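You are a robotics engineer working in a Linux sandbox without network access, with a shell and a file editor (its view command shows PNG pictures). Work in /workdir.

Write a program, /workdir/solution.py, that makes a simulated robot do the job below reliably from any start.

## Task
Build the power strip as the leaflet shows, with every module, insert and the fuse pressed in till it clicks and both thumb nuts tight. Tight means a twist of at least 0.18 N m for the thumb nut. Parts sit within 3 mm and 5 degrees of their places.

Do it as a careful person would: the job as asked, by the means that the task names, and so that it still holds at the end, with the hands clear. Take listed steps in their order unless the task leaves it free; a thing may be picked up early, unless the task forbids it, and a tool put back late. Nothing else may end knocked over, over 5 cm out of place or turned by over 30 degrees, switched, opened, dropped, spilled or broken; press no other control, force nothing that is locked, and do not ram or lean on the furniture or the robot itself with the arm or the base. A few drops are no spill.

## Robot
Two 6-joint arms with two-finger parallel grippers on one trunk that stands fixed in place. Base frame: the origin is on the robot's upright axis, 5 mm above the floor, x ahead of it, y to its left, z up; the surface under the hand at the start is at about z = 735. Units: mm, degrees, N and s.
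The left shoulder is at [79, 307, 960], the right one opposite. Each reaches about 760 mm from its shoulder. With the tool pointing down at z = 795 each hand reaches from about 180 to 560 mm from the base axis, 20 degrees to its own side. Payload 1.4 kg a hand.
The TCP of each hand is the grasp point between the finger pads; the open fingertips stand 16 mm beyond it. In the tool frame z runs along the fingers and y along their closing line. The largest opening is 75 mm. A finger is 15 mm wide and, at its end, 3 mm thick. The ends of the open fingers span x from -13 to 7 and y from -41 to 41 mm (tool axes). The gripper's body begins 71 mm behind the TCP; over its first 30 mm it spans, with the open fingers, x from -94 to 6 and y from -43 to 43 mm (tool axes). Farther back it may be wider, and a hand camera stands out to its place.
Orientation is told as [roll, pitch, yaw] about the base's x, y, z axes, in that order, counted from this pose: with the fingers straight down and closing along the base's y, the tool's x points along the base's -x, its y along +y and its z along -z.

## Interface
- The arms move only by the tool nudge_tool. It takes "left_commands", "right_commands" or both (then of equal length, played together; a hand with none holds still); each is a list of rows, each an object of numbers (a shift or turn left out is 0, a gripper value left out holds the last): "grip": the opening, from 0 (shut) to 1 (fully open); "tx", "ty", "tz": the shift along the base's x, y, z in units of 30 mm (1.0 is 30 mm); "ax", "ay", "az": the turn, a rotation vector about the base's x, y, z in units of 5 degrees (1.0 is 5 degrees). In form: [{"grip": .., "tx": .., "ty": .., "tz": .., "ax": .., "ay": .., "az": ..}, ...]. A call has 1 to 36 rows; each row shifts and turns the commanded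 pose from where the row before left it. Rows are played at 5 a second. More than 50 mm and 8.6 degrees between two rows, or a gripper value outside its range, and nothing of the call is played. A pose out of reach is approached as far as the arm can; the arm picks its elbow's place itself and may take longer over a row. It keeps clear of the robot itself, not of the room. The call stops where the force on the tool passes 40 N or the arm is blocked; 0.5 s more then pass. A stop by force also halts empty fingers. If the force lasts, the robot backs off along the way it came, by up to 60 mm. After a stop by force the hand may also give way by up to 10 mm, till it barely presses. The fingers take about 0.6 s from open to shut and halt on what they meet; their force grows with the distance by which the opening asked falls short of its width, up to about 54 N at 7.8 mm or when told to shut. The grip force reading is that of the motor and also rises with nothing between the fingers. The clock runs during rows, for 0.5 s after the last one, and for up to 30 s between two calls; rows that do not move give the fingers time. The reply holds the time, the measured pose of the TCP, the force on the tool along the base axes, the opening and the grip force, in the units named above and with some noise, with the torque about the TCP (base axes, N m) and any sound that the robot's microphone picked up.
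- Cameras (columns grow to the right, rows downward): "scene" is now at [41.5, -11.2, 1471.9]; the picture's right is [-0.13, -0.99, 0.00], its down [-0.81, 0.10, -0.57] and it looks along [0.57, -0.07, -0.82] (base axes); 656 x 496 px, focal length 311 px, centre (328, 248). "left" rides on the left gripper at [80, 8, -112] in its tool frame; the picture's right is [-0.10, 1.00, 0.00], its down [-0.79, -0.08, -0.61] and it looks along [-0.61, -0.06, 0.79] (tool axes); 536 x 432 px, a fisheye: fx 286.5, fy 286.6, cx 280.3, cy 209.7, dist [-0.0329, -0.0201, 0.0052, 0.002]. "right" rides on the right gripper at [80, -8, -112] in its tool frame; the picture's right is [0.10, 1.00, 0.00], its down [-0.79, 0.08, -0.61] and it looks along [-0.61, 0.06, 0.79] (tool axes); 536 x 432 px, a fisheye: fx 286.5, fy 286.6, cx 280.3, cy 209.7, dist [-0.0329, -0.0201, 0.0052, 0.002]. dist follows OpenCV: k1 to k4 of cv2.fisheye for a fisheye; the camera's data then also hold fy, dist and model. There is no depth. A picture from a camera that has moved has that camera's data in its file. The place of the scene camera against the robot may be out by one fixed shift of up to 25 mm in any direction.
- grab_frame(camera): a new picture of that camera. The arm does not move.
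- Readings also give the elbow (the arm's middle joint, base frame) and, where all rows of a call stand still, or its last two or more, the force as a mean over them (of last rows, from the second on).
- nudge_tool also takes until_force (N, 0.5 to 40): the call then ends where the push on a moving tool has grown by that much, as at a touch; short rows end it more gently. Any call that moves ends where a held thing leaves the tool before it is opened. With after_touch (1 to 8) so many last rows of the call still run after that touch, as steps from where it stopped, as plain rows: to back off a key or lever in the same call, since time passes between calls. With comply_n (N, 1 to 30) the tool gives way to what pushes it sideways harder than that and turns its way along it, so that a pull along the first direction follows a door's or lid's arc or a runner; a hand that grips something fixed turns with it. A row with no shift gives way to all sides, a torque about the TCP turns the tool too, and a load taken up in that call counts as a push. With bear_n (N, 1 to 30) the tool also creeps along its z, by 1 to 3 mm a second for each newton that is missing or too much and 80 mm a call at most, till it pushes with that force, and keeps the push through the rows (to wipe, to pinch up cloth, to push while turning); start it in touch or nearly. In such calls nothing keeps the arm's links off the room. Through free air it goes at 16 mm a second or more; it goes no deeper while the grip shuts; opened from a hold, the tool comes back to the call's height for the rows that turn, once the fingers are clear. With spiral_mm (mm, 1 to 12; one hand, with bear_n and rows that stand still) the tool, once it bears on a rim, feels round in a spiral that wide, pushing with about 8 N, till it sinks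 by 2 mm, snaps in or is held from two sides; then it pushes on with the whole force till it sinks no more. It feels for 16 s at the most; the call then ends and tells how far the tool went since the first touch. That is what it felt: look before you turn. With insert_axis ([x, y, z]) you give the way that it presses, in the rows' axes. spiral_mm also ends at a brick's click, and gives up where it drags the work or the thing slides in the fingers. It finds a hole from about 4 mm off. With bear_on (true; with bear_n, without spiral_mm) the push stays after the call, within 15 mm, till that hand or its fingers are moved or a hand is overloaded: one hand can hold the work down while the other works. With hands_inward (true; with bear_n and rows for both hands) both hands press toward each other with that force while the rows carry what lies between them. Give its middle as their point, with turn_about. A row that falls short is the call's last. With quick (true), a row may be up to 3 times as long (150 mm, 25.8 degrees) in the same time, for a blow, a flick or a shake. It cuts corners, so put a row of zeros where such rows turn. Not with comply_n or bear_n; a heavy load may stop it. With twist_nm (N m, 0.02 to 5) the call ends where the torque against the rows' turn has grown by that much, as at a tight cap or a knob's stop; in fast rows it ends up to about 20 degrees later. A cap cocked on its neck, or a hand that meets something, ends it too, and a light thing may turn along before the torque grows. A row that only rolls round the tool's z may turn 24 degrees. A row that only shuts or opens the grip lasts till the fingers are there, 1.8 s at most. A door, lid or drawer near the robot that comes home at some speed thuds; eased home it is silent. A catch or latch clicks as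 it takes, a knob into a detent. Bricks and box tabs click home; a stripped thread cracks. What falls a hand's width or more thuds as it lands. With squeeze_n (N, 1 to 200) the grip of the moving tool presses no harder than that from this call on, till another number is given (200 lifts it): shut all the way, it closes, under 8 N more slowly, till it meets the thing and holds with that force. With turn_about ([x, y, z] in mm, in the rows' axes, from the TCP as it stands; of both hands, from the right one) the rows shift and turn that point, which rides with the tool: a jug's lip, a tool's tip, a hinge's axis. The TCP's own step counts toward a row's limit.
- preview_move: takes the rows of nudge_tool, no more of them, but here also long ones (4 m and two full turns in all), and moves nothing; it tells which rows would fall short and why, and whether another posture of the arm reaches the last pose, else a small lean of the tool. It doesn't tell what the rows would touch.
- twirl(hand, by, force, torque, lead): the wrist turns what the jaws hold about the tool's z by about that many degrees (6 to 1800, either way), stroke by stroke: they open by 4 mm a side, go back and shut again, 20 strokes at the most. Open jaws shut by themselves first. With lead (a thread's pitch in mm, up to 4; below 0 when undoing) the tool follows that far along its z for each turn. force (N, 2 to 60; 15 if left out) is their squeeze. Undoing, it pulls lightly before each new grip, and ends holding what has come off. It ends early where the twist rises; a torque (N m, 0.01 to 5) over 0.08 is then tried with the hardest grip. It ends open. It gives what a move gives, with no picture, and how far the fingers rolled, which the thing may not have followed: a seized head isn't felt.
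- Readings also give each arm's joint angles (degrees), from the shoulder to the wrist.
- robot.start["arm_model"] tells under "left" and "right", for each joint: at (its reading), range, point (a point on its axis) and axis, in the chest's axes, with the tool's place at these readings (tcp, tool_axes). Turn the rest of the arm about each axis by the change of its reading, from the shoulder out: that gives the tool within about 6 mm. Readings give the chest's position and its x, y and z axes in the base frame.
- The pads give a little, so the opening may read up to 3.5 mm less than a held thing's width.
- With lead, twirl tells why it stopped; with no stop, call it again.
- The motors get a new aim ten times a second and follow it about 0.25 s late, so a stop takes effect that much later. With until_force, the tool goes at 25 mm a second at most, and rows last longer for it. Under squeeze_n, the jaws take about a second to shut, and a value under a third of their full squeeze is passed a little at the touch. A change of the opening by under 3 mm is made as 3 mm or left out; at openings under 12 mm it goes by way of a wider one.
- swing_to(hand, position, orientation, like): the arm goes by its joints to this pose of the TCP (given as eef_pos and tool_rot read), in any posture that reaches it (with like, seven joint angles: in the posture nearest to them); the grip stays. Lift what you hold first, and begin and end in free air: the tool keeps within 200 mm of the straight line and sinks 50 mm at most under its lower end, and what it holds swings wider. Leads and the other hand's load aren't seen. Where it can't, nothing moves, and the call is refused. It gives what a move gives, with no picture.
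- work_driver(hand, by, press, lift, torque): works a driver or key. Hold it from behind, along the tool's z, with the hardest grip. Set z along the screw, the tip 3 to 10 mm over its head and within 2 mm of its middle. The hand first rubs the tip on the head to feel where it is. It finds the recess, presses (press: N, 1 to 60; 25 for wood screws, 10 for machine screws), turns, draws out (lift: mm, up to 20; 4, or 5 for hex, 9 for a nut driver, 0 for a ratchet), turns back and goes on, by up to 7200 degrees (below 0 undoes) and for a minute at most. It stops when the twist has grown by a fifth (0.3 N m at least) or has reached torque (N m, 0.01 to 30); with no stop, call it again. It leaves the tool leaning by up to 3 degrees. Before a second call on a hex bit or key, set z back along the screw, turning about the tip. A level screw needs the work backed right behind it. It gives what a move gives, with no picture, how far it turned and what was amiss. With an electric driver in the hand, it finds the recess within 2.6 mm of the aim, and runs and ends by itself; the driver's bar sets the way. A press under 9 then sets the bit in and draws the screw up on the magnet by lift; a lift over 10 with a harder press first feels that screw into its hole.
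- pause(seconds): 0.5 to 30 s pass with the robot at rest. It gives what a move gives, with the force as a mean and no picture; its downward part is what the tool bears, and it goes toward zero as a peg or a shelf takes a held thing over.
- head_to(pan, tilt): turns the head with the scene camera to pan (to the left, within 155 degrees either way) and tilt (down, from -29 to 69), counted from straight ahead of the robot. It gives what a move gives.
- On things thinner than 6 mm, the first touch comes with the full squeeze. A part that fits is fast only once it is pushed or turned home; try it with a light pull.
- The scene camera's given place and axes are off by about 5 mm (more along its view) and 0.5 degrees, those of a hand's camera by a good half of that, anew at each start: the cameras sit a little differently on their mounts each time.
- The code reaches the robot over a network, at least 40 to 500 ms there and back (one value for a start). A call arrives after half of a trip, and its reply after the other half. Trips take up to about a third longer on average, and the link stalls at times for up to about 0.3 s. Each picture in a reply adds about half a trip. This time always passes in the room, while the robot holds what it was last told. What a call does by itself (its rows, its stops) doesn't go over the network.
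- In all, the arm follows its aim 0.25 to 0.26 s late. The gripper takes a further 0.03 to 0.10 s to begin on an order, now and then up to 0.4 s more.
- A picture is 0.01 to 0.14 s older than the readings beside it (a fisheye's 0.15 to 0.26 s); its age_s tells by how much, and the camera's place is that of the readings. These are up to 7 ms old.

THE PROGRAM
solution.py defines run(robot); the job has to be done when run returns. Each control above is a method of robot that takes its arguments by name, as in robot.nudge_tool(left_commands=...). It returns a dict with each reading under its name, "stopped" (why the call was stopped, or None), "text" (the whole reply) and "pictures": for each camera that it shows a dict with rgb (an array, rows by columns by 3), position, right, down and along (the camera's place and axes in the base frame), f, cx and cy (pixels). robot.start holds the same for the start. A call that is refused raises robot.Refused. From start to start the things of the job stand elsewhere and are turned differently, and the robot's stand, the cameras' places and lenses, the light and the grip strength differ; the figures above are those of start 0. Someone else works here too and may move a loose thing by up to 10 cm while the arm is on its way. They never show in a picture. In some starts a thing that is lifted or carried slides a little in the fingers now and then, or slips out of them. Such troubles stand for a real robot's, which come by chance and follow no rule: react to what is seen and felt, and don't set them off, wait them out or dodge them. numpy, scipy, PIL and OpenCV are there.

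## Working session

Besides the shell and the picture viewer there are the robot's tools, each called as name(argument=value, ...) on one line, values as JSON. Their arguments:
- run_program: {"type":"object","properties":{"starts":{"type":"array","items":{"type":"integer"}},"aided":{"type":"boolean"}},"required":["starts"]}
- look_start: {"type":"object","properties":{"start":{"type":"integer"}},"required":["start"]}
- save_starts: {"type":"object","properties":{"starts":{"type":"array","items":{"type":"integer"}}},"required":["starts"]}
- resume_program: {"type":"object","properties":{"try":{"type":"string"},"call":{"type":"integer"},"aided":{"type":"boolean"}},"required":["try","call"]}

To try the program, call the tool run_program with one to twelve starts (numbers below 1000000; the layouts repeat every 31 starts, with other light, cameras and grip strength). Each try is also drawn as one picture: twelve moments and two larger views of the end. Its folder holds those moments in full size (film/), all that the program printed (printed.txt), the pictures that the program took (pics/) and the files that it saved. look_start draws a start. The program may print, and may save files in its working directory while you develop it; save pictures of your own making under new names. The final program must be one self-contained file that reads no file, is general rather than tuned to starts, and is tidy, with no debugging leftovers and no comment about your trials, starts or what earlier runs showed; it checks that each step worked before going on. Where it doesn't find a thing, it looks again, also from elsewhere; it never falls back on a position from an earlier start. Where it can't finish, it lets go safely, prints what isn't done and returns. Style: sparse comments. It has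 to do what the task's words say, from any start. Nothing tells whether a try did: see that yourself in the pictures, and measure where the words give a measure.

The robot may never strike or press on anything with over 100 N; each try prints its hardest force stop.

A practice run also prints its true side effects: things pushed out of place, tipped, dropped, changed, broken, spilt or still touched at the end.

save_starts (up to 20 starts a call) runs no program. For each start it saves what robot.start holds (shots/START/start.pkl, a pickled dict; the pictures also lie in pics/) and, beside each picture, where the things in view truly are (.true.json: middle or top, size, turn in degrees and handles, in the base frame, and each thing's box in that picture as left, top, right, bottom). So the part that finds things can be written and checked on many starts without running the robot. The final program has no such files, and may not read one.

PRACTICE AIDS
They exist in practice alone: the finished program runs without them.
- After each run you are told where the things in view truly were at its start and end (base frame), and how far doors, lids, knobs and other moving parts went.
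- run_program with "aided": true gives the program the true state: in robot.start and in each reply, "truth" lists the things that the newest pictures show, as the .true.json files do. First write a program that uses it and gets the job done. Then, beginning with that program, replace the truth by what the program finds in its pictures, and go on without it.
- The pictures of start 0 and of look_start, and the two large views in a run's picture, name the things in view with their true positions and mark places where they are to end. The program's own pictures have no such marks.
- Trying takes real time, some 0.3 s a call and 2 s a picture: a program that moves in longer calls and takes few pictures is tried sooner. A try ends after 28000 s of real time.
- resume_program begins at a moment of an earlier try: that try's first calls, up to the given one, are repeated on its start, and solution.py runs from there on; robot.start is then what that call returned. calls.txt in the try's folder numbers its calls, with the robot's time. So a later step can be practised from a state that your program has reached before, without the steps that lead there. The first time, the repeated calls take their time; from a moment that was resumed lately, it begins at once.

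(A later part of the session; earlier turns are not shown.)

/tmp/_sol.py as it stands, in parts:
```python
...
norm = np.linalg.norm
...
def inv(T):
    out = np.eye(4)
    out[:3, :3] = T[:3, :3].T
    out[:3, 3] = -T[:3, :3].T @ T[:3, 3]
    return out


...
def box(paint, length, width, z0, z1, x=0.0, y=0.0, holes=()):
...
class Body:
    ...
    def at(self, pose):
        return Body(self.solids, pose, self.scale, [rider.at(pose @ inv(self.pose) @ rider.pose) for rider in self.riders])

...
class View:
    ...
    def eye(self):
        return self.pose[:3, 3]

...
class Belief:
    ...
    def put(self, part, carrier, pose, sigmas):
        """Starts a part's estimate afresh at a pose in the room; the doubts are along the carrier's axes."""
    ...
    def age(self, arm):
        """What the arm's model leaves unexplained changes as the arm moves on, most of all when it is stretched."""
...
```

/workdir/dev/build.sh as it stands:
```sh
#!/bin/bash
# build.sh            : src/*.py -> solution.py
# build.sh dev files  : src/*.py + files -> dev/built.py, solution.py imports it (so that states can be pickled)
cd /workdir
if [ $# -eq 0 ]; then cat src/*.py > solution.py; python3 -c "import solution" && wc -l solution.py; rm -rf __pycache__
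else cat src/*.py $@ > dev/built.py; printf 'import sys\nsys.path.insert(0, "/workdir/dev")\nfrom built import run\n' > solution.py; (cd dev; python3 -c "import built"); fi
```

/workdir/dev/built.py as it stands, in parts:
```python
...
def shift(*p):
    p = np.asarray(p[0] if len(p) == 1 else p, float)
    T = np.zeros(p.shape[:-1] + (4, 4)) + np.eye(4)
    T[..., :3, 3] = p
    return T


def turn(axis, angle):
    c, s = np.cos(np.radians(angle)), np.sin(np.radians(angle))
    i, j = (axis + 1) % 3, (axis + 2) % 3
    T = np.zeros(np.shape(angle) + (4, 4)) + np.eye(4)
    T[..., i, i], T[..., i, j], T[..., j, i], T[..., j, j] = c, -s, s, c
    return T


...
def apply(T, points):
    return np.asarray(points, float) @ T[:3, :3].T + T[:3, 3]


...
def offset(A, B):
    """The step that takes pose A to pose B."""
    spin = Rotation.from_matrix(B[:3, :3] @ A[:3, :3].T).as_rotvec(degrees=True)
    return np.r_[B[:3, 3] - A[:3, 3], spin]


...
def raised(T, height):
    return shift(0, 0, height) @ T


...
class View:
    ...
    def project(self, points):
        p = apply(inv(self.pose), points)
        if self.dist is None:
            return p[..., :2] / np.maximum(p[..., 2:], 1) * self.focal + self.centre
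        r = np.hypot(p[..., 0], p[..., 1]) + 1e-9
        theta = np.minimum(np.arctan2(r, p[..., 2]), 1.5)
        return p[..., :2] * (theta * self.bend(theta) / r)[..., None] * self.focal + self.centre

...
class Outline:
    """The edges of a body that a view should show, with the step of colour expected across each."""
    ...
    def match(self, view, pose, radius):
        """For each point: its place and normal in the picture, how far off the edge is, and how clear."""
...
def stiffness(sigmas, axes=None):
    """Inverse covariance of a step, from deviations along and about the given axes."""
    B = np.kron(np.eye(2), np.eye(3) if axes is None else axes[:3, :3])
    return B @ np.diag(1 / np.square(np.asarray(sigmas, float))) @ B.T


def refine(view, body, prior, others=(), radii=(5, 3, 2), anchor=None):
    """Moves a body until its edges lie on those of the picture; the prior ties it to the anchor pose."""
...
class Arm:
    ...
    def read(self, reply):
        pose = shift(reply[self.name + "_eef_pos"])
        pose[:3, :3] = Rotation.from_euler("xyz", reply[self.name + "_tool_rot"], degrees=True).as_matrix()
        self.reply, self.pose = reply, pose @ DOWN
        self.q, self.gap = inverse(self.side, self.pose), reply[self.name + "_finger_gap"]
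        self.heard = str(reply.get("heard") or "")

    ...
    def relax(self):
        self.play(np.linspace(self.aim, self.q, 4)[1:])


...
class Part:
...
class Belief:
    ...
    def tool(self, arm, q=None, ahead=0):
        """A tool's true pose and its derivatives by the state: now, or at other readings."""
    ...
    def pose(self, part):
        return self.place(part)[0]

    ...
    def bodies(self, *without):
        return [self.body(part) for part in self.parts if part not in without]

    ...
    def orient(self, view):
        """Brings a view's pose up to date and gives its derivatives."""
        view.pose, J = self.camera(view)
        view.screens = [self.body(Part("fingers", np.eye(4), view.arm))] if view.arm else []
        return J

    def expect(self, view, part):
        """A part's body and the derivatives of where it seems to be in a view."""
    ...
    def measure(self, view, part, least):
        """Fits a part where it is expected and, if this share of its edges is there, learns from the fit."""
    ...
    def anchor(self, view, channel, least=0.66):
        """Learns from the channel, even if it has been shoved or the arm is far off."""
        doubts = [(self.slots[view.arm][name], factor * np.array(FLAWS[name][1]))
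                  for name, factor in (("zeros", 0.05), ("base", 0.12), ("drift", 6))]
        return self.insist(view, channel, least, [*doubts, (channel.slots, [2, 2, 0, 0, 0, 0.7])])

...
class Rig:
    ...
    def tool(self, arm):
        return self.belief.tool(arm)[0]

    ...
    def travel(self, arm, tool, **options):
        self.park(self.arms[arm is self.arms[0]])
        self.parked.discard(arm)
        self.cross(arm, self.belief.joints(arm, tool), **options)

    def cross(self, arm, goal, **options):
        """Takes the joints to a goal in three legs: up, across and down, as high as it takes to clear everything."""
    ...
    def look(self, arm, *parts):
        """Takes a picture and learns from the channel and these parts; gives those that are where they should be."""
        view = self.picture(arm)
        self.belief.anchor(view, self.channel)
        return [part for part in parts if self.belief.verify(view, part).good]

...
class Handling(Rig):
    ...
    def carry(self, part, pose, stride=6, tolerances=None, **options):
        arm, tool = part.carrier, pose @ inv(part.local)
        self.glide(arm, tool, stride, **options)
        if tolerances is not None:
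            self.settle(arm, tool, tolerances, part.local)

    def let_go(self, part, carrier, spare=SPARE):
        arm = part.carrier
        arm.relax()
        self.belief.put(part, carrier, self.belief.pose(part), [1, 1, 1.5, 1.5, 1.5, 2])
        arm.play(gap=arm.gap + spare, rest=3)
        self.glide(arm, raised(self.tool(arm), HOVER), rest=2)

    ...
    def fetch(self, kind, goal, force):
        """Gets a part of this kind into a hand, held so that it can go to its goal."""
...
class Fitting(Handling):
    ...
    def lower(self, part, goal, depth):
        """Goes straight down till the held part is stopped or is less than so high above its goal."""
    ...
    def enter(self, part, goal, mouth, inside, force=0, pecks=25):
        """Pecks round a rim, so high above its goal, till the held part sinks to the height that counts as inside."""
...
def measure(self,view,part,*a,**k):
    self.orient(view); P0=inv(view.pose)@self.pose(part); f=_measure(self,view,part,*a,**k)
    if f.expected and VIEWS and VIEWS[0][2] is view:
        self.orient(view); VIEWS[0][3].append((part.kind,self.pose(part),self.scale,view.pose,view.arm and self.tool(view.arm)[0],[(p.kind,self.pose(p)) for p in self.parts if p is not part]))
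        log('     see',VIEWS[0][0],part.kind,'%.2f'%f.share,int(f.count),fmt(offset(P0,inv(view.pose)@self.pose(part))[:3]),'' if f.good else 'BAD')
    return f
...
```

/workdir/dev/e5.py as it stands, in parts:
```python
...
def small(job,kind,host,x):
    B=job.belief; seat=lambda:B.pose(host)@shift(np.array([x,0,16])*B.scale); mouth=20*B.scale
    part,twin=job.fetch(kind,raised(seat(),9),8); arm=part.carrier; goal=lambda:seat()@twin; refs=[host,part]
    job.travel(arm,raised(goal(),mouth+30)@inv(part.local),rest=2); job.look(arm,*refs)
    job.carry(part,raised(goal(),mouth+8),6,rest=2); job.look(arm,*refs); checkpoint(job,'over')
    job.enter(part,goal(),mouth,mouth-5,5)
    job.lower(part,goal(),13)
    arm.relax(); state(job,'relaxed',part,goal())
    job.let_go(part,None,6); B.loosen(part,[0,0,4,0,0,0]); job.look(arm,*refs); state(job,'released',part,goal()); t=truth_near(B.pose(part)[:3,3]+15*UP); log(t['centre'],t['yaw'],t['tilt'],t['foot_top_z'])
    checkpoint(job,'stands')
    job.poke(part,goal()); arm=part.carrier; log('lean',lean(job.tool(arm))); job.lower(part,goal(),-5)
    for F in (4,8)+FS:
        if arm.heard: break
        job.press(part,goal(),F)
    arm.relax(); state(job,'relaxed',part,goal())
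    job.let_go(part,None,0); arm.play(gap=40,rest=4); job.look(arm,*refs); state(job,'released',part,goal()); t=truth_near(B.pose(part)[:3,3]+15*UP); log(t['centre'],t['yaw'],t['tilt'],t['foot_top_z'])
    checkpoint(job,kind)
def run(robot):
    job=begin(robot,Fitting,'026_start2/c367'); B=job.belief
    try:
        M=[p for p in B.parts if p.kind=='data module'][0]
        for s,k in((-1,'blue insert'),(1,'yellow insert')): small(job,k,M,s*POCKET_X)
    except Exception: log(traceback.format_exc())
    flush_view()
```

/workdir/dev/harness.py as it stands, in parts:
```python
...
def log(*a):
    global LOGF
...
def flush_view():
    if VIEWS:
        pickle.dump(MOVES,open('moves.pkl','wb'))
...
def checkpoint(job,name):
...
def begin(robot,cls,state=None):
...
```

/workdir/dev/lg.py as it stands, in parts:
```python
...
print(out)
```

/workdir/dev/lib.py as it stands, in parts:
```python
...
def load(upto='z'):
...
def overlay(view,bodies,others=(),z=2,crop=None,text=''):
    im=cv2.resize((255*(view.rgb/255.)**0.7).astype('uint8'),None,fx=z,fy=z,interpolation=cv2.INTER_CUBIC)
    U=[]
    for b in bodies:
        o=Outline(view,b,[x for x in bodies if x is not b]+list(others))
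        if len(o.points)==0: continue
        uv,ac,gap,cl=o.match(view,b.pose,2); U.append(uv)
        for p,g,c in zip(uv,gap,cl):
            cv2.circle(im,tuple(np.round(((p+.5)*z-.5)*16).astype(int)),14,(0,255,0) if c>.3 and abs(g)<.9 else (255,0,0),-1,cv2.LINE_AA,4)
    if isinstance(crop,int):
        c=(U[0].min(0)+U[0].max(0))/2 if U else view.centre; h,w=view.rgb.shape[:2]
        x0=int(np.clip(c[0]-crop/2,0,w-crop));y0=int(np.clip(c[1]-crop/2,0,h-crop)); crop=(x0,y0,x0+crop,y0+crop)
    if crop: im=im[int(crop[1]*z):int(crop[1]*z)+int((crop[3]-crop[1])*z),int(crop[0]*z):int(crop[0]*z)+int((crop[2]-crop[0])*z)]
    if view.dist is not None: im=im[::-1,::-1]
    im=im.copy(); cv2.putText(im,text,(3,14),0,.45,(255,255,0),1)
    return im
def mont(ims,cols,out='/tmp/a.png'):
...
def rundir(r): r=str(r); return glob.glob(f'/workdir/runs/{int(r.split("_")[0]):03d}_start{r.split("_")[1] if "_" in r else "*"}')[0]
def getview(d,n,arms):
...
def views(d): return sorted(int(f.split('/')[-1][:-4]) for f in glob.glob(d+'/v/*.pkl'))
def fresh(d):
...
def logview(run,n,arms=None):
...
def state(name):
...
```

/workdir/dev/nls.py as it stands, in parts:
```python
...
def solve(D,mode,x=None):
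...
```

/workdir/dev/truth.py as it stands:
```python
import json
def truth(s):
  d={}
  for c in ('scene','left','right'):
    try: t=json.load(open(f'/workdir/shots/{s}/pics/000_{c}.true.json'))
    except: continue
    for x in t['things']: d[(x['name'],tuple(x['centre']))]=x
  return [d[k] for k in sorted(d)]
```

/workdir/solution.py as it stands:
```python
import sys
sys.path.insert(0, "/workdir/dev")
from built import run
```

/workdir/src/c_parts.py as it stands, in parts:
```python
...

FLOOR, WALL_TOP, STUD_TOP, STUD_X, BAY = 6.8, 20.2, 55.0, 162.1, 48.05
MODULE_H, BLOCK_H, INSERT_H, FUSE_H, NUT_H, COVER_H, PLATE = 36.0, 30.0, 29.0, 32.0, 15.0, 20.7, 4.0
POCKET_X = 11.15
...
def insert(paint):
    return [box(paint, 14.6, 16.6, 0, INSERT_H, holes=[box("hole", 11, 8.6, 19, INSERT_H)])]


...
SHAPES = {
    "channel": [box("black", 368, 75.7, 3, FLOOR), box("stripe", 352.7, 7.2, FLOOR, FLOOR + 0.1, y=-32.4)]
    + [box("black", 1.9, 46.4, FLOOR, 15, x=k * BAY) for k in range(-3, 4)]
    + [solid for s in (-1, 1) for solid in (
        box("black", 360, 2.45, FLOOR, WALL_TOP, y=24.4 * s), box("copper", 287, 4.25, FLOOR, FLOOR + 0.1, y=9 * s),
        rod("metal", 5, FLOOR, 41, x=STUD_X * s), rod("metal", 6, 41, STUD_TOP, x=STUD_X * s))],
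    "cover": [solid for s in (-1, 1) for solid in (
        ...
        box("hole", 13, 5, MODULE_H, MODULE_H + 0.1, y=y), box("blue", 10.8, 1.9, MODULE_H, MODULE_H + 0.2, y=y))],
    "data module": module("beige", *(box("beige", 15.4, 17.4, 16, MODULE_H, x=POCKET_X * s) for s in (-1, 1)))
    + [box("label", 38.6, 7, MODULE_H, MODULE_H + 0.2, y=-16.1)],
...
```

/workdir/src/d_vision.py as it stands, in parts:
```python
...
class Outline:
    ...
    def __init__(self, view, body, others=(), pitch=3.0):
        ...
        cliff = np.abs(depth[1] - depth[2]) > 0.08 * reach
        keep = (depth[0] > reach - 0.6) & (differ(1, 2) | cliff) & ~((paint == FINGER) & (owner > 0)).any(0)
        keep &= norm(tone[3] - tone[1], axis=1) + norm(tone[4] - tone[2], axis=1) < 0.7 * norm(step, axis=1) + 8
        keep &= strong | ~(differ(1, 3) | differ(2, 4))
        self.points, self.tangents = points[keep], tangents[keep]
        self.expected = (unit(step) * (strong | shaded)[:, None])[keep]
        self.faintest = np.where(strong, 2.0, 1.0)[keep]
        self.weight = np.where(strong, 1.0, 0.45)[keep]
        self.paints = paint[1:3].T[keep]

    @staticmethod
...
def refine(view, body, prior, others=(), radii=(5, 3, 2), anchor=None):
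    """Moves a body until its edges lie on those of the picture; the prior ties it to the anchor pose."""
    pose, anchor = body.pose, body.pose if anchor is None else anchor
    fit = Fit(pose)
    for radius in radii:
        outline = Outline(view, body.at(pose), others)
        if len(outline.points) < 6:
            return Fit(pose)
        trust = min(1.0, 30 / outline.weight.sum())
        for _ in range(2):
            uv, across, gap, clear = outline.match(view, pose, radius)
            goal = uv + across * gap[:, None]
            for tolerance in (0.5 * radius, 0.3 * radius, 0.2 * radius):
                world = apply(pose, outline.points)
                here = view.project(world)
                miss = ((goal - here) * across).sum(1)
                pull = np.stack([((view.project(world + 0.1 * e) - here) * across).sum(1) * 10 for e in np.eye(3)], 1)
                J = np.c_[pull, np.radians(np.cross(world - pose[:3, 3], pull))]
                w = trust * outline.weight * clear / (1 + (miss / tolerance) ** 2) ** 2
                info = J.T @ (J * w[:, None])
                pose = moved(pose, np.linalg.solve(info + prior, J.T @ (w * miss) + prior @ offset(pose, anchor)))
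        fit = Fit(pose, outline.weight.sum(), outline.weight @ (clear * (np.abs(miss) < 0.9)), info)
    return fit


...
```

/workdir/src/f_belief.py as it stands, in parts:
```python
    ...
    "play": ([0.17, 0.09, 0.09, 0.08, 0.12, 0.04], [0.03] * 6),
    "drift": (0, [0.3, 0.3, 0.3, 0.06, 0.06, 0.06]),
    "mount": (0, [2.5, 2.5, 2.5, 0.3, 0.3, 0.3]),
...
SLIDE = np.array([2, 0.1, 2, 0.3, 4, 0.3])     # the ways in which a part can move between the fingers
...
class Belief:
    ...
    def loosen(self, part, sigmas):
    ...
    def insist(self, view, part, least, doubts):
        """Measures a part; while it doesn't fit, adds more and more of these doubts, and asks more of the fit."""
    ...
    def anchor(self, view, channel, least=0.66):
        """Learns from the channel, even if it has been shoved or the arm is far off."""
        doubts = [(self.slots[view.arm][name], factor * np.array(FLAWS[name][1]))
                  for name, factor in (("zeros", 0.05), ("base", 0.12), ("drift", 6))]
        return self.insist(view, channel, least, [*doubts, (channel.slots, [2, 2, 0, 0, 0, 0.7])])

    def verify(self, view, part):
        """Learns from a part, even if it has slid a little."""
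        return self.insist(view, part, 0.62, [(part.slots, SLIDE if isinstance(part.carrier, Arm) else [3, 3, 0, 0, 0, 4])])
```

resume_program(try="026_start2", call=367, aided=true)

```text
start 2: the program ran to its end; ended at 796 s after 59 calls; force stops 0; side effects: none; picture: runs/028_start2/film.png
truly, at the start (base frame, mm): module channel middle [435.0, -65.0, 763.0], turned -92.0 degrees; end block middle [237.0, -70.0, 750.0], turned -121.0 degrees; end block middle [520.0, -215.0, 750.0], turned 8.0 degrees; strip cover middle [334.0, -71.0, 745.0], turned -92.0 degrees; fuse module middle [379.0, -460.0, 753.0], turned 89.0 degrees; mains module middle [416.0, 206.0, 753.0], turned 113.0 degrees; mains module middle [381.0, -365.0, 753.0], turned -127.0 degrees; mains module middle [574.0, -387.0, 753.0], turned -44.0 degrees; charger module middle [498.0, 366.0, 753.0], turned 141.0 degrees; data module middle [389.0, 335.0, 753.0], turned -58.0 degrees; data insert middle [520.0, 107.0, 741.0], turned -79.0 degrees; data insert middle [601.0, 238.0, 741.0], turned 22.0 degrees; fuse carrier middle [239.0, -279.0, 742.0], turned 123.0 degrees; thumb nut middle [513.0, -74.0, 741.0], turned 145.0 degrees; thumb nut middle [250.0, -221.0, 741.0], turned -104.0 degrees; fuse block middle [287.0, -398.0, 744.0], turned -93.0 degrees
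truly, at the end (base frame, mm): module channel middle [435.0, -65.0, 763.0], turned -92.0 degrees; end block middle [430.0, -239.0, 756.0], turned 88.0 degrees; end block middle [441.0, 110.0, 756.0], turned 88.0 degrees; strip cover middle [334.0, -71.0, 745.0], turned -92.0 degrees; fuse module middle [439.0, 64.0, 759.0], turned -92.0 degrees; mains module middle [438.0, 13.0, 760.0], turned 88.0 degrees; mains module middle [436.0, -39.0, 759.0], turned -92.0 degrees; mains module middle [434.0, -91.0, 759.0], turned 88.0 degrees; charger module middle [433.0, -143.0, 760.0], turned 88.0 degrees; data module middle [431.0, -194.0, 759.0], turned -92.0 degrees; data insert middle [432.0, -182.0, 777.0], turned -92.0 degrees; data insert middle [601.0, 238.0, 741.0], turned 22.0 degrees; fuse carrier middle [439.0, 64.0, 775.0], turned 160.0 degrees; thumb nut middle [513.0, -74.0, 741.0], turned 145.0 degrees; thumb nut middle [250.0, -221.0, 741.0], turned -104.0 degrees; fuse block middle [287.0, -398.0, 744.0], turned -93.0 degrees
```

```bash
cd /workdir && python3 dev/lg.py 28
```

```text
367 take blue insert left at [522.5 90.2 739.7] w 17.9 lean 54.0 -> -36.0 [250.0 30.0 731.8] stage 16.6 | @369 cha .45 303 BAD | @369 cha .62 417 BAD | @369 cha .62 415 BAD | @369 blu .86 79 [-.2 .4 3.8] | 371 settle (0) [.5 .2 0 -.1 -.4 .1] | @374 cha .52 371 BAD | @374 cha .56 400 BAD | @374 cha .57 411 BAD | @374 blu .69 37 [0 .6 0] | 374 take (7) gap 17.0 inhand [-.8 -.2 -.2 -.1 .7 -.1] | @376 cha .81 844 [-.4 0 .2] | @376 blu .61 33 BAD | @376 blu .84 46 [.1 .8 0] | 377 settle (0) [.5 -.3 -2.1 -.2 -.3 -.1] | @382 cha .79 802 | @382 blu 1.00 57 [-.6 1.1 0]
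382 take blue insert right at [248.8 30.5 731.7] w 17.9 lean 0 -> 0 [431.4 -182.9 765.4] final 5.4 | @385 cha .69 489 [.4 -.3 -.1] | @385 blu .61 47 BAD | @385 blu .88 68 [-1.2 -2.4 -1.8] | 388 settle (1) [-.5 -.4 -.8 -.2 .5 .2] | @391 cha .79 589 | @391 blu .71 51 | 391 take (9) gap 17.3 inhand [-.6 0 -.7 0 -.6 0] | @393 cha .81 622 [-.4 -.4 -.1] | @393 dat .92 148 [.2 -.6 -.3] | @393 blu .79 55 | @395 cha .87 642 | @395 dat .94 154 | @395 blu .58 38 BAD | @395 blu .60 39 BAD | @395 blu .69 46 BAD
== CHECKPOINT 395 over 74s cpu 23 | 399 settle (4) [.1 .5 .6 .1 .1 0] | 400 sink [.6 -.6 20.1] | 401 sink [.3 -.2 9.4] | 402 relaxed [-.9 -.4 9.6 .3 -.1 -.3] | @406 cha .87 657 | @406 dat .95 159 | @406 blu .97 60 [-.1 -2.6 2.2] | 406 released [-.2 .1 6.3 .3 -.6 .3] | [431.0 -183.0 779.0] -92.0 1 [764.0 795.0]
== CHECKPOINT 406 stands 92s cpu 24 | @408 cha .90 1576 [.2 -.8 -.6] | @408 blu .87 47 | 412 settle (3) [-.5 -.4 -.4 0 .2 -.1] | lean -.1 | 413 sink [.2 -.4 7.1] | 414 F4 [.4 -.4 6.5] | 415 F8 [.1 -.9 5.9] | 416 F12 [.8 -1.0 4.8] | !call 417 nudge_tool {'heard': 'snap'} | 417 F16 [2.8 -.3 3.4] snap | 418 relaxed [.3 0 5.6 .1 -.3 -.2] | @423 cha .88 1485 | @423 dat .97 180 | @423 blu .86 46 [-.4 -.7 .2] | 423 released [.2 .7 5.5 .2 -.6 0] | [432.0 -182.0 777.0] -92.0 0 [762.0 793.0]
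== CHECKPOINT 423 blue insert 118s cpu 26
423 take yellow insert left at [616.3 242.9 740.4] w 15.8 lean 54.0 -> -36.0 [250.0 30.0 731.4] stage 15.5 | @426 yel .32 27 BAD | @426 yel .36 33 BAD | @426 yel .40 37 BAD
Traceback (most recent call last):
File "/workdir/dev/built.py", line 1594, in run | for s,k in((-1,'blue insert'),(1,'yellow insert')): small(job,k,M,s*POCKET_X)
File "/workdir/dev/built.py", line 1575, in small | part,twin=job.fetch(kind,raised(seat(),9),8); arm=part.carrier; goal=lambda:seat()@twin; refs=[host,part]
File "/workdir/dev/built.py", line 1397, in fetch | self.take(part, move)
File "/workdir/dev/built.py", line 1513, in g | out=f(self,*a,**k)
File "/workdir/dev/built.py", line 1352, in take | raise Trouble(f"the {part.kind} isn't where it was") | built.Trouble: the yellow insert isn't where it was | 
```

```bash
cd /workdir && export OMP_NUM_THREADS=1
python3 dev/sv.py 28 369z 374z 376z 385z 395z 395Z 423z 426z 426Z
```

```text
(no output)
```

View /tmp/a.png

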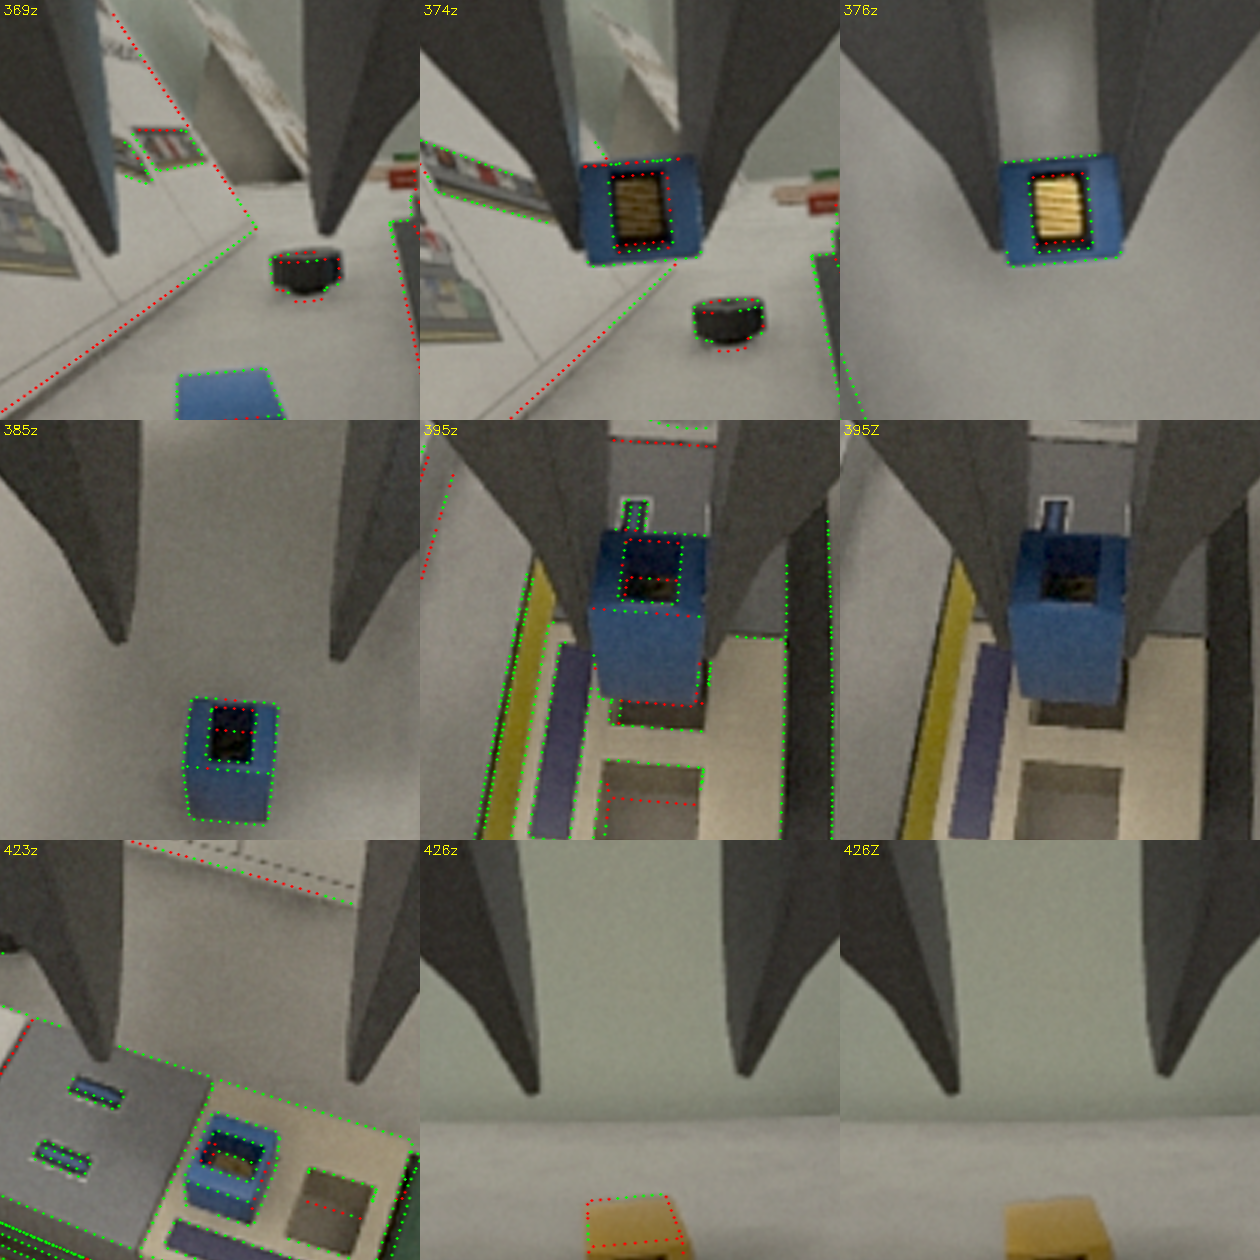

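```bash
cd /workdir && export OMP_NUM_THREADS=1 && python3 - <<'E'
s=open('src/c_parts.py').read()
s=s.replace('''    return [box(paint, 14.6, 16.6, 0, INSERT_H, holes=[box("hole", 11, 8.6, 19, INSERT_H)])]''','''    return [box(paint, 14.6, 16.6, 0, INSERT_H, holes=[box("hole", 12, 8.8, 20, INSERT_H)])]''')
s=s.replace('''15.4, 17.4, 16, MODULE_H''','''15.4, 17.4, 20, MODULE_H''')
open('src/c_parts.py','w').write(s)
E
cat > /tmp/f.py <<'E'
import sys; sys.path.insert(0,'/workdir/dev')
from lib import *
ims=[]
for n in (369,374):
    job=state('26/367'); B=job.belief
    v,D=getview(rundir(28),n,job.arms); B.age(v.arm); B.orient(v); P0=inv(v.pose)@B.pose(job.channel)
    b,H=B.expect(v,job.channel); print(np.sqrt(np.diag(H@B.P@H.T)))
    f=B.anchor(v,job.channel,.47); B.orient(v); print(f.share,offset(b.pose,f.pose))
    ims.append(overlay(v,B.bodies(),z=3,crop=(20,40,250,240)))
mont(ims,2)
E
python3 /tmp/f.py
```

```text
[0.73 0.66 0.78 0.14 0.21 0.18]
0.6184978886136335 [-1.15 -1.33  0.39 -0.03 -0.01 -0.12]
[0.75 0.66 0.78 0.14 0.22 0.18]
0.5561591399611729 [-0.73 -1.24  0.06 -0.02 -0.02 -0.11]
```

View /tmp/a.png

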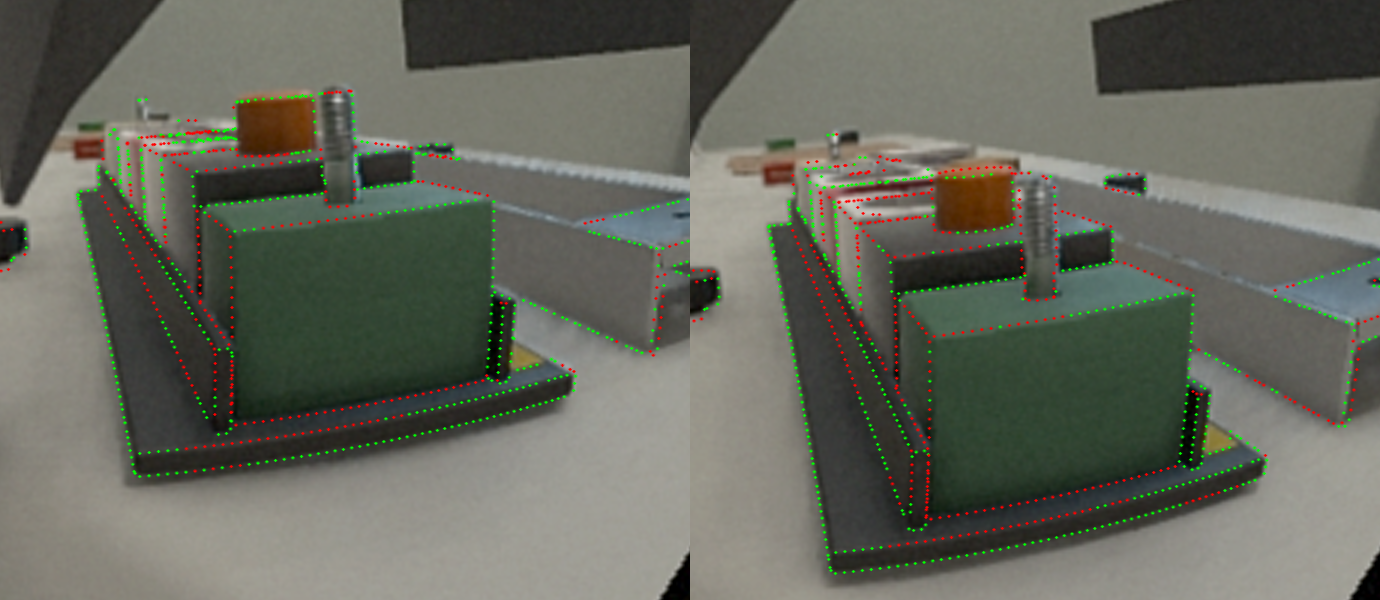

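```bash
cd /workdir && export OMP_NUM_THREADS=1 && cat > /tmp/f.py <<'E'
import sys; sys.path.insert(0,'/workdir/dev')
from lib import *
for run in ('22_2','22_5'):
  d=rundir(run)
  for hand in('left','right'):
    O=[]
    for n in views(d):
        D=pickle.load(open(f'{d}/v/{n}.pkl','rb'))
        if not D['pic']['arm'] or D['pic']['arm'][0]!=hand or not D['ms']: continue
        v,bs=logview(run,n); b=[x for x in bs if x.kind=='channel'][0]; oth=[x for x in bs if x is not b]
        f=refine(v,b,stiffness([3,3,3,1,1,1]),oth)
        if f.share>.8 and f.count>300: O.append([v,b.at(f.pose),oth,v.focal.copy(),v.centre.copy(),list(v.dist)])
        if len(O)>22: break
    x=np.zeros(5)
    def setl(o,x): o[0].focal=o[3]*(1+x[:2]/100); o[0].centre=o[4]+x[2:4]; o[0].dist=[o[5][0]+x[4]/100]+o[5][1:]
    for it in range(3):
        H=np.eye(5)*.2; g=-x*.2
        for o in O:
            v=o[0]; setl(o,x); o[1]=b=o[1].at(refine(v,o[1],stiffness([30,30,30,10,10,10]),o[2],(3,2)).pose); ol=Outline(v,b,o[2]); uv,ac,gap,cl=ol.match(v,b.pose,2); W=apply(b.pose,ol.points)
            pull=np.stack([((v.project(W+.1*e)-uv)*ac).sum(1)*10 for e in np.eye(3)],1); J=np.c_[pull,np.radians(np.cross(W-b.pose[:3,3],pull))]; K=[]
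            for e in np.eye(5): setl(o,x+e*.01); K.append(((v.project(W)-uv)*ac).sum(1)*100)
            K=np.array(K).T; w=ol.weight*cl/(1+(gap/.8)**2)**2*.3; A=np.linalg.inv(J.T@(J*w[:,None])); Bm=J.T@(K*w[:,None])
            H+=K.T@(K*w[:,None])-Bm.T@A@Bm; g+=K.T@(w*gap)-Bm.T@A@J.T@(w*gap)
        x+=np.linalg.solve(H,g)
    print(run,hand,len(O),x,np.sqrt(np.diag(np.linalg.inv(H))))
E
python3 /tmp/f.py
```

```text
22_2 left 0 [0. 0. 0. 0. 0.] [2.24 2.24 2.24 2.24 2.24]
22_2 right 0 [0. 0. 0. 0. 0.] [2.24 2.24 2.24 2.24 2.24]
22_5 left 0 [0. 0. 0. 0. 0.] [2.24 2.24 2.24 2.24 2.24]
22_5 right 0 [0. 0. 0. 0. 0.] [2.24 2.24 2.24 2.24 2.24]
```

```bash
cd /workdir && export OMP_NUM_THREADS=1 && ls runs | tail -14 | tr '\n' ' '; sed -i "s/for run in ('22_2','22_5')/for run in ('24_2','23_2')/" /tmp/f.py; python3 /tmp/f.py; cat dev/ekf3.py
```

```text
016_start2 017_start2 018_start2 019_start2 020_start2 021_start2 022_start2 022_start5 023_start2 024_start2 025_start2 026_start2 027_start2 028_start2 24_2 left 11 [-0.71 -0.86  0.75 -0.51  0.18] [0.51 0.57 0.95 1.11 0.33]
24_2 right 17 [-0.33 -0.28 -0.16 -0.79 -0.14] [0.49 0.59 0.89 1.04 0.28]
23_2 left 0 [0. 0. 0. 0. 0.] [2.24 2.24 2.24 2.24 2.24]
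23_2 right 0 [0. 0. 0. 0. 0.] [2.24 2.24 2.24 2.24 2.24]
import sys; sys.path.insert(0,'/workdir/dev')
from lib import *
d=rundir(sys.argv[1]); job=fresh(d); B=job.belief; ns=[n for n in views(d) if n<=int(sys.argv[2])]; c=pickle.load(open(d+'/ch.pkl','rb'))
B.put(job.channel,None,shift(*c['centre'][:2],B.table)@turn(2,c['yaw']),[10,10,.02,.02,.02,1]); out=[]
for n in ns[1:]:
    v,D=getview(d,n,job.arms)
    if not v.arm: continue
    B.age(v.arm); B.measure(v,Part('fingers',np.eye(4),v.arm),.7)
    B.orient(v); A=inv(B.pose(job.channel))@B.tool(v.arm)[0]; f=B.measure(v,job.channel,.8); B.orient(v); out.append('%d:%.2f/%.1f'%(v.arm.q[2],f.share,norm(offset(A,inv(B.pose(job.channel))@B.tool(v.arm)[0])[:3])))
print(*out,round(B.scale,4),c['size'][0]/368,round(B.table,1),B.pose(job.channel)[:3,3],c['centre'],c['foot_top_z'])
for a in job.arms: print(*[B.x[B.slots[a][k]] for k in FLAWS])
```

```bash
cd /workdir && export OMP_NUM_THREADS=1 && python3 - <<'E'
s=open('src/d_vision.py').read()
s=s.replace("        self.paints = paint[1:3].T[keep]\n","        self.slack = np.hypot(0.8, 0.45 * view.focal[0] / reach)[keep]\n").replace("(np.abs(miss) < 0.9)","(np.abs(miss) < outline.slack)")
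open('src/d_vision.py','w').write(s)
s=open('dev/lib.py').read()
s=s.replace("for p,g,c in zip(uv,gap,cl):","for p,g,c in zip(uv,gap/o.slack*.9,cl):")
open('dev/lib.py','w').write(s)
E
cat > /tmp/g.py <<'E'
import sys; sys.path.insert(0,'/workdir/dev')
from lib import *
d=rundir(sys.argv[1]); c=pickle.load(open(d+'/ch.pkl','rb'))
for fac in(.99,1,1.01):
    job=fresh(d); B=job.belief; ns=[n for n in views(d) if n<=140]
    B.put(job.channel,None,shift(*c['centre'][:2],B.table)@turn(2,c['yaw']),[10,10,.02,.02,.02,1]); out={1:[],-1:[]}
    for n in ns[1:]:
        v,D=getview(d,n,job.arms)
        if not v.arm: continue
        v.focal=v.focal*fac
        B.age(v.arm); B.measure(v,Part('fingers',np.eye(4),v.arm),.7)
        B.orient(v); A=inv(B.pose(job.channel))@B.tool(v.arm)[0]; f=B.measure(v,job.channel,.8); B.orient(v)
        if f.good: out[v.arm.side].append((f.share,norm(offset(A,inv(B.pose(job.channel))@B.tool(v.arm)[0])[:3])))
    print(sys.argv[1],fac,[(len(o),np.mean(o[4:],0).round(3).tolist()) for o in out.values()],round(B.scale,4),c['size'][0]/368,round(B.table,1),c['foot_top_z'])
E
python3 /tmp/g.py 22_2 & python3 /tmp/g.py 22_5; wait
```

```text
22_5 0.99 [(36, [0.913, 1.268]), (26, [0.895, 0.279])] 0.94 0.9375 743.0 [745.0, 796.0]
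22_5 1 [(38, [0.919, 1.13]), (27, [0.901, 0.242])] 0.9373 0.9375 744.4 [745.0, 796.0]
22_5 1.01 [(38, [0.895, 1.092]), (25, [0.881, 0.278])] 0.9343 0.9375 745.0 [745.0, 796.0]
22_2 0.99 [(38, [0.929, 1.143]), (27, [0.947, 1.065])] 1.0836 1.078804347826087 731.8 [733.0, 793.0]
22_2 1 [(39, [0.932, 1.204]), (27, [0.946, 1.153])] 1.0801 1.078804347826087 732.2 [733.0, 793.0]
22_2 1.01 [(39, [0.904, 1.204]), (27, [0.935, 1.51])] 1.0779 1.078804347826087 733.7 [733.0, 793.0]
```

```bash
cd /workdir && export OMP_NUM_THREADS=1 && python3 - <<'E'
s=open('src/c_parts.py').read()
s=s.replace("= 6.8, 20.2, 55.0, 162.1, 48.05","= 6.0, 19.4, 54.6, 162.0, 48.0").replace('368, 75.7, 3, FLOOR','368, 75.7, 2.1, FLOOR').replace("FLOOR, 15, x=k","FLOOR, 14.1, x=k").replace('5, FLOOR, 41, x','5, FLOOR, 41, x')
open('src/c_parts.py','w').write(s)
s=open('src/f_belief.py').read()
s=s.replace('''        return self.insist(view, part, 0.62, [(part.slots, SLIDE if isinstance(part.carrier, Arm) else [3, 3, 0, 0, 0, 4])])
''','''        lying = [(part.slots, [3, 3, 0, 0, 0, 4]), (self.slots[view.arm]["drift"], [0.7, 0.7, 1.5, 0, 0, 0])]
        return self.insist(view, part, 0.62, [(part.slots, SLIDE)] if part.carrier is view.arm else lying)
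''').replace('"drift": (0, [0.3, 0.3, 0.3, 0.06, 0.06, 0.06])','"drift": (0, [0.45, 0.45, 0.45, 0.08, 0.08, 0.08])').replace('("drift", 6)','("drift", 4)')
open('src/f_belief.py','w').write(s)
s=open('dev/e5.py').read()
s=s.replace("np.array([x,0,16])*B.scale); mouth=20*B.scale","np.array([x,0,20])*B.scale); mouth=16*B.scale").replace("raised(seat(),9)","raised(seat(),6)").replace("goal(),13)","goal(),10)")
i=s.index('def run(')
s=s[:i]+'''def run(robot):
    job=begin(robot,Fitting,'028_start2/c423'); B=job.belief
    B.x[0]+=.86
    try:
        for p in B.parts:
            if p.carrier is job.channel: p.local[2,3]-=.8; B.loosen(p,[.4,.3,.6,.3,.3,.3])
        M,Fm,bl,fu=[[p for p in B.parts if p.kind==k][0] for k in('data module','fuse module','blue insert','fuse')]
        B.put(bl,job.channel,B.pose(M)@shift(np.array([-POCKET_X,0,20.5])*B.scale),[.4]*6); B.put(fu,job.channel,B.pose(Fm)@shift(np.array([0,0,16])*B.scale),[.4]*6)
        small(job,'yellow insert',M,POCKET_X)
        ye=[p for p in B.parts if p.kind=='yellow insert'][0]; B.put(ye,job.channel,B.pose(M)@shift(np.array([POCKET_X,0,20.5])*B.scale),[.4]*6)
        seat=lambda:B.pose(job.channel)@shift(0,0,WALL_TOP*B.scale)
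        part,twin=job.fetch('cover',seat(),8); arm=part.carrier; goal=lambda:seat()@twin; mouth=22.6*B.scale
        job.travel(arm,raised(goal(),mouth+40)@inv(part.local),rest=2); job.look(arm,part); state(job,'over',part,goal())
        job.carry(part,raised(goal(),mouth+16),6,rest=2); job.look(arm,part); state(job,'over',part,goal()); checkpoint(job,'over')
        job.enter(part,goal(),mouth,8,5,6)
        job.lower(part,goal(),2); arm.relax(); state(job,'relaxed',part,goal()); job.look(arm,part); state(job,'seen',part,goal())
        job.let_go(part,None); job.look(arm,part); state(job,'released',part,goal()); checkpoint(job,'cover')
    except Exception: log(traceback.format_exc())
    flush_view()
'''
open('dev/e5.py','w').write(s)
E
dev/build.sh dev/harness.py dev/e5.py
```

```text
(no output)
```

resume_program(try="028_start2", call=423, aided=true)

```text
start 2: the program ran to its end; ended at 795 s after 3 calls; force stops 0; side effects: none; picture: runs/029_start2/film.png
truly, at the start (base frame, mm): module channel middle [435.0, -65.0, 763.0], turned -92.0 degrees; end block middle [237.0, -70.0, 750.0], turned -121.0 degrees; end block middle [520.0, -215.0, 750.0], turned 8.0 degrees; strip cover middle [334.0, -71.0, 745.0], turned -92.0 degrees; fuse module middle [379.0, -460.0, 753.0], turned 89.0 degrees; mains module middle [416.0, 206.0, 753.0], turned 113.0 degrees; mains module middle [381.0, -365.0, 753.0], turned -127.0 degrees; mains module middle [574.0, -387.0, 753.0], turned -44.0 degrees; charger module middle [498.0, 366.0, 753.0], turned 141.0 degrees; data module middle [389.0, 335.0, 753.0], turned -58.0 degrees; data insert middle [520.0, 107.0, 741.0], turned -79.0 degrees; data insert middle [601.0, 238.0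, 741.0], turned 22.0 degrees; fuse carrier middle [239.0, -279.0, 742.0], turned 123.0 degrees; thumb nut middle [513.0, -74.0, 741.0], turned 145.0 degrees; thumb nut middle [250.0, -221.0, 741.0], turned -104.0 degrees; fuse block middle [287.0, -398.0, 744.0], turned -93.0 degrees
truly, at the end (base frame, mm): module channel middle [435.0, -65.0, 763.0], turned -92.0 degrees; end block middle [430.0, -239.0, 756.0], turned 88.0 degrees; end block middle [441.0, 110.0, 756.0], turned 88.0 degrees; strip cover middle [334.0, -71.0, 745.0], turned -92.0 degrees; fuse module middle [439.0, 64.0, 759.0], turned -92.0 degrees; mains module middle [438.0, 13.0, 760.0], turned 88.0 degrees; mains module middle [436.0, -39.0, 759.0], turned -92.0 degrees; mains module middle [434.0, -91.0, 759.0], turned 88.0 degrees; charger module middle [433.0, -143.0, 760.0], turned 88.0 degrees; data module middle [431.0, -194.0, 759.0], turned -92.0 degrees; data insert middle [432.0, -182.0, 777.0], turned -92.0 degrees; data insert middle [601.0, 238.0, 741.0], turned 22.0 degrees; fuse carrier middle [439.0, 64.0, 775.0], turned 160.0 degrees; thumb nut middle [513.0, -74.0, 741.0], turned 145.0 degrees; thumb nut middle [250.0, -221.0, 741.0], turned -104.0 degrees; fuse block middle [287.0, -398.0, 744.0], turned -93.0 degrees
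```

```bash
cd /workdir && python3 dev/lg.py 29
```

```text
423 take yellow insert left at [616.3 242.9 741.2] w 15.8 lean 54.0 -> -36.0 [250.0 30.0 732.3] stage 15.5 | @426 yel .34 33 BAD | @426 yel .40 40 BAD | @426 yel .48 44 BAD
Traceback (most recent call last):
File "/workdir/dev/built.py", line 1599, in run | small(job,'yellow insert',M,POCKET_X)
File "/workdir/dev/built.py", line 1576, in small | part,twin=job.fetch(kind,raised(seat(),6),8); arm=part.carrier; goal=lambda:seat()@twin; refs=[host,part]
File "/workdir/dev/built.py", line 1398, in fetch | self.take(part, move)
File "/workdir/dev/built.py", line 1514, in g | out=f(self,*a,**k)
File "/workdir/dev/built.py", line 1353, in take | raise Trouble(f"the {part.kind} isn't where it was") | built.Trouble: the yellow insert isn't where it was | 
```

```bash
cd /workdir && export OMP_NUM_THREADS=1 && cat > /tmp/f.py <<'E'
import sys; sys.path.insert(0,'/workdir/dev')
from lib import *
v,bs=logview(29,426); b=[x for x in bs if x.kind=='yellow insert']
v2,bs2=logview(24,37); b2=[x for x in bs if x.kind=='yellow insert']
mont([overlay(v,b,z=5,crop=90),overlay(v2,b2,z=5,crop=90)],2)
E
python3 /tmp/f.py; grep identify runs/024_start2/log.txt
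```

```text
identify blue insert 94.4 96.9 [-0.2 1.0 0.0]
identify yellow insert 90.3 92.6 [-0.9 -0.4 -0.0]
identify fuse 81.2 88.2 [-0.4 -0.9 0.2]
```

View /tmp/a.png

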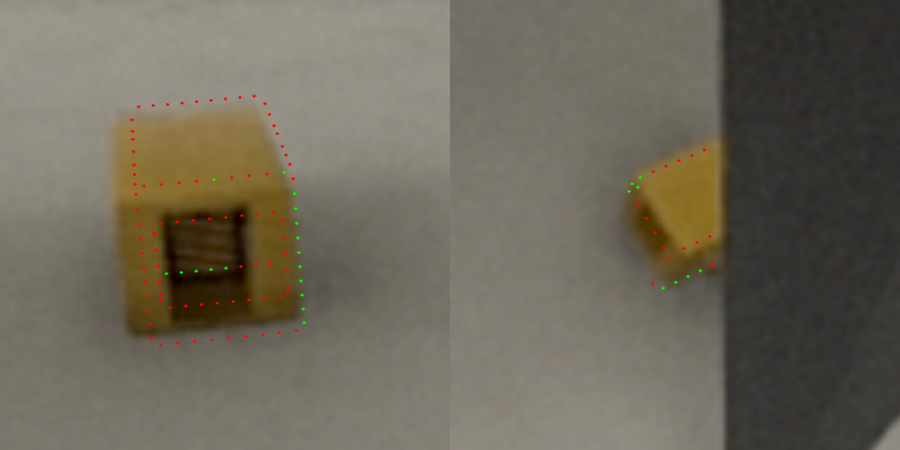

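```bash
cd /workdir && export OMP_NUM_THREADS=1 && python3 - <<'E'
import sys; sys.path.insert(0,'dev')
from truth import *
import numpy as np
o=[]
for s in range(21):
    T=truth(s); c=[t for t in T if t['name']=='module channel']
    if not c: continue
    k=c[0]['size'][0]/368; tb=np.mean([t['centre'][2]-t['size'][2]/2 for t in T if t['tilt']==0 and t['name']!='visiting cards'])
    o+=[round((t['centre'][2]-tb)/k,1) for t in T if t['name']=='data insert']
print(np.sort(o))
s=open('dev/e5.py').read()
s=s.replace("        small(job,'yellow insert'","""        ye=[p for p in B.parts if p.kind=='yellow insert'][0]; B.put(ye,None,raised(B.pose(ye),-1.08)@turn(2,90),[3,3,.02,.02,.02,2])
        small(job,'yellow insert'""")
open('dev/e5.py','w').write(s)
E
dev/build.sh dev/harness.py dev/e5.py
```

```text
[6.9 6.9 7.  7.  7.1 7.1 7.1 7.1 7.2 7.2 7.2 7.2 7.3 7.3 7.3 7.3 7.3 7.3
 7.3 7.3 7.4 7.4 7.5 7.5 7.5 7.5 7.5 7.5 7.6 7.6 7.6 7.6 7.6 7.6 7.7 7.7
 7.9 7.9 7.9 7.9]
```

resume_program(try="028_start2", call=423, aided=true)

```text
start 2: the program ran to its end; ended at 938 s after 82 calls; force stops 0; side effects: none; picture: runs/030_start2/film.png
truly, at the start (base frame, mm): module channel middle [435.0, -65.0, 763.0], turned -92.0 degrees; end block middle [237.0, -70.0, 750.0], turned -121.0 degrees; end block middle [520.0, -215.0, 750.0], turned 8.0 degrees; strip cover middle [334.0, -71.0, 745.0], turned -92.0 degrees; fuse module middle [379.0, -460.0, 753.0], turned 89.0 degrees; mains module middle [416.0, 206.0, 753.0], turned 113.0 degrees; mains module middle [381.0, -365.0, 753.0], turned -127.0 degrees; mains module middle [574.0, -387.0, 753.0], turned -44.0 degrees; charger module middle [498.0, 366.0, 753.0], turned 141.0 degrees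; data module middle [389.0, 335.0, 753.0], turned -58.0 degrees; data insert middle [520.0, 107.0, 741.0], turned -79.0 degrees; data insert middle [601.0, 238.0, 741.0], turned 22.0 degrees; fuse carrier middle [239.0, -279.0, 742.0], turned 123.0 degrees; thumb nut middle [513.0, -74.0, 741.0], turned 145.0 degrees; thumb nut middle [250.0, -221.0, 741.0], turned -104.0 degrees; fuse block middle [287.0, -398.0, 744.0], turned -93.0 degrees
truly, at the end (base frame, mm): module channel middle [435.0, -65.0, 763.0], turned -92.0 degrees; end block middle [430.0, -239.0, 756.0], turned 88.0 degrees; end block middle [441.0, 110.0, 756.0], turned 88.0 degrees; strip cover middle [435.0, -64.0, 767.0], turned -92.0 degrees; fuse module middle [439.0, 64.0, 759.0], turned -92.0 degrees; mains module middle [438.0, 13.0, 760.0], turned 88.0 degrees; mains module middle [436.0, -39.0, 759.0], turned -92.0 degrees; mains module middle [434.0, -91.0, 759.0], turned 88.0 degrees; charger module middle [433.0, -143.0, 760.0], turned 88.0 degrees; data module middle [431.0, -194.0, 759.0], turned -92.0 degrees; data insert middle [432.0, -183.0, 777.0], turned -92.0 degrees; data insert middle [431.0, -206.0, 777.0], turned 89.0 degrees; fuse carrier middle [439.0, 64.0, 775.0], turned 160.0 degrees; thumb nut middle [513.0, -74.0, 741.0], turned 145.0 degrees; thumb nut middle [250.0, -221.0, 741.0], turned -104.0 degrees; power strip leaflet middle [659.0, -77.0, 866.0], turned -93.0 degrees
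```

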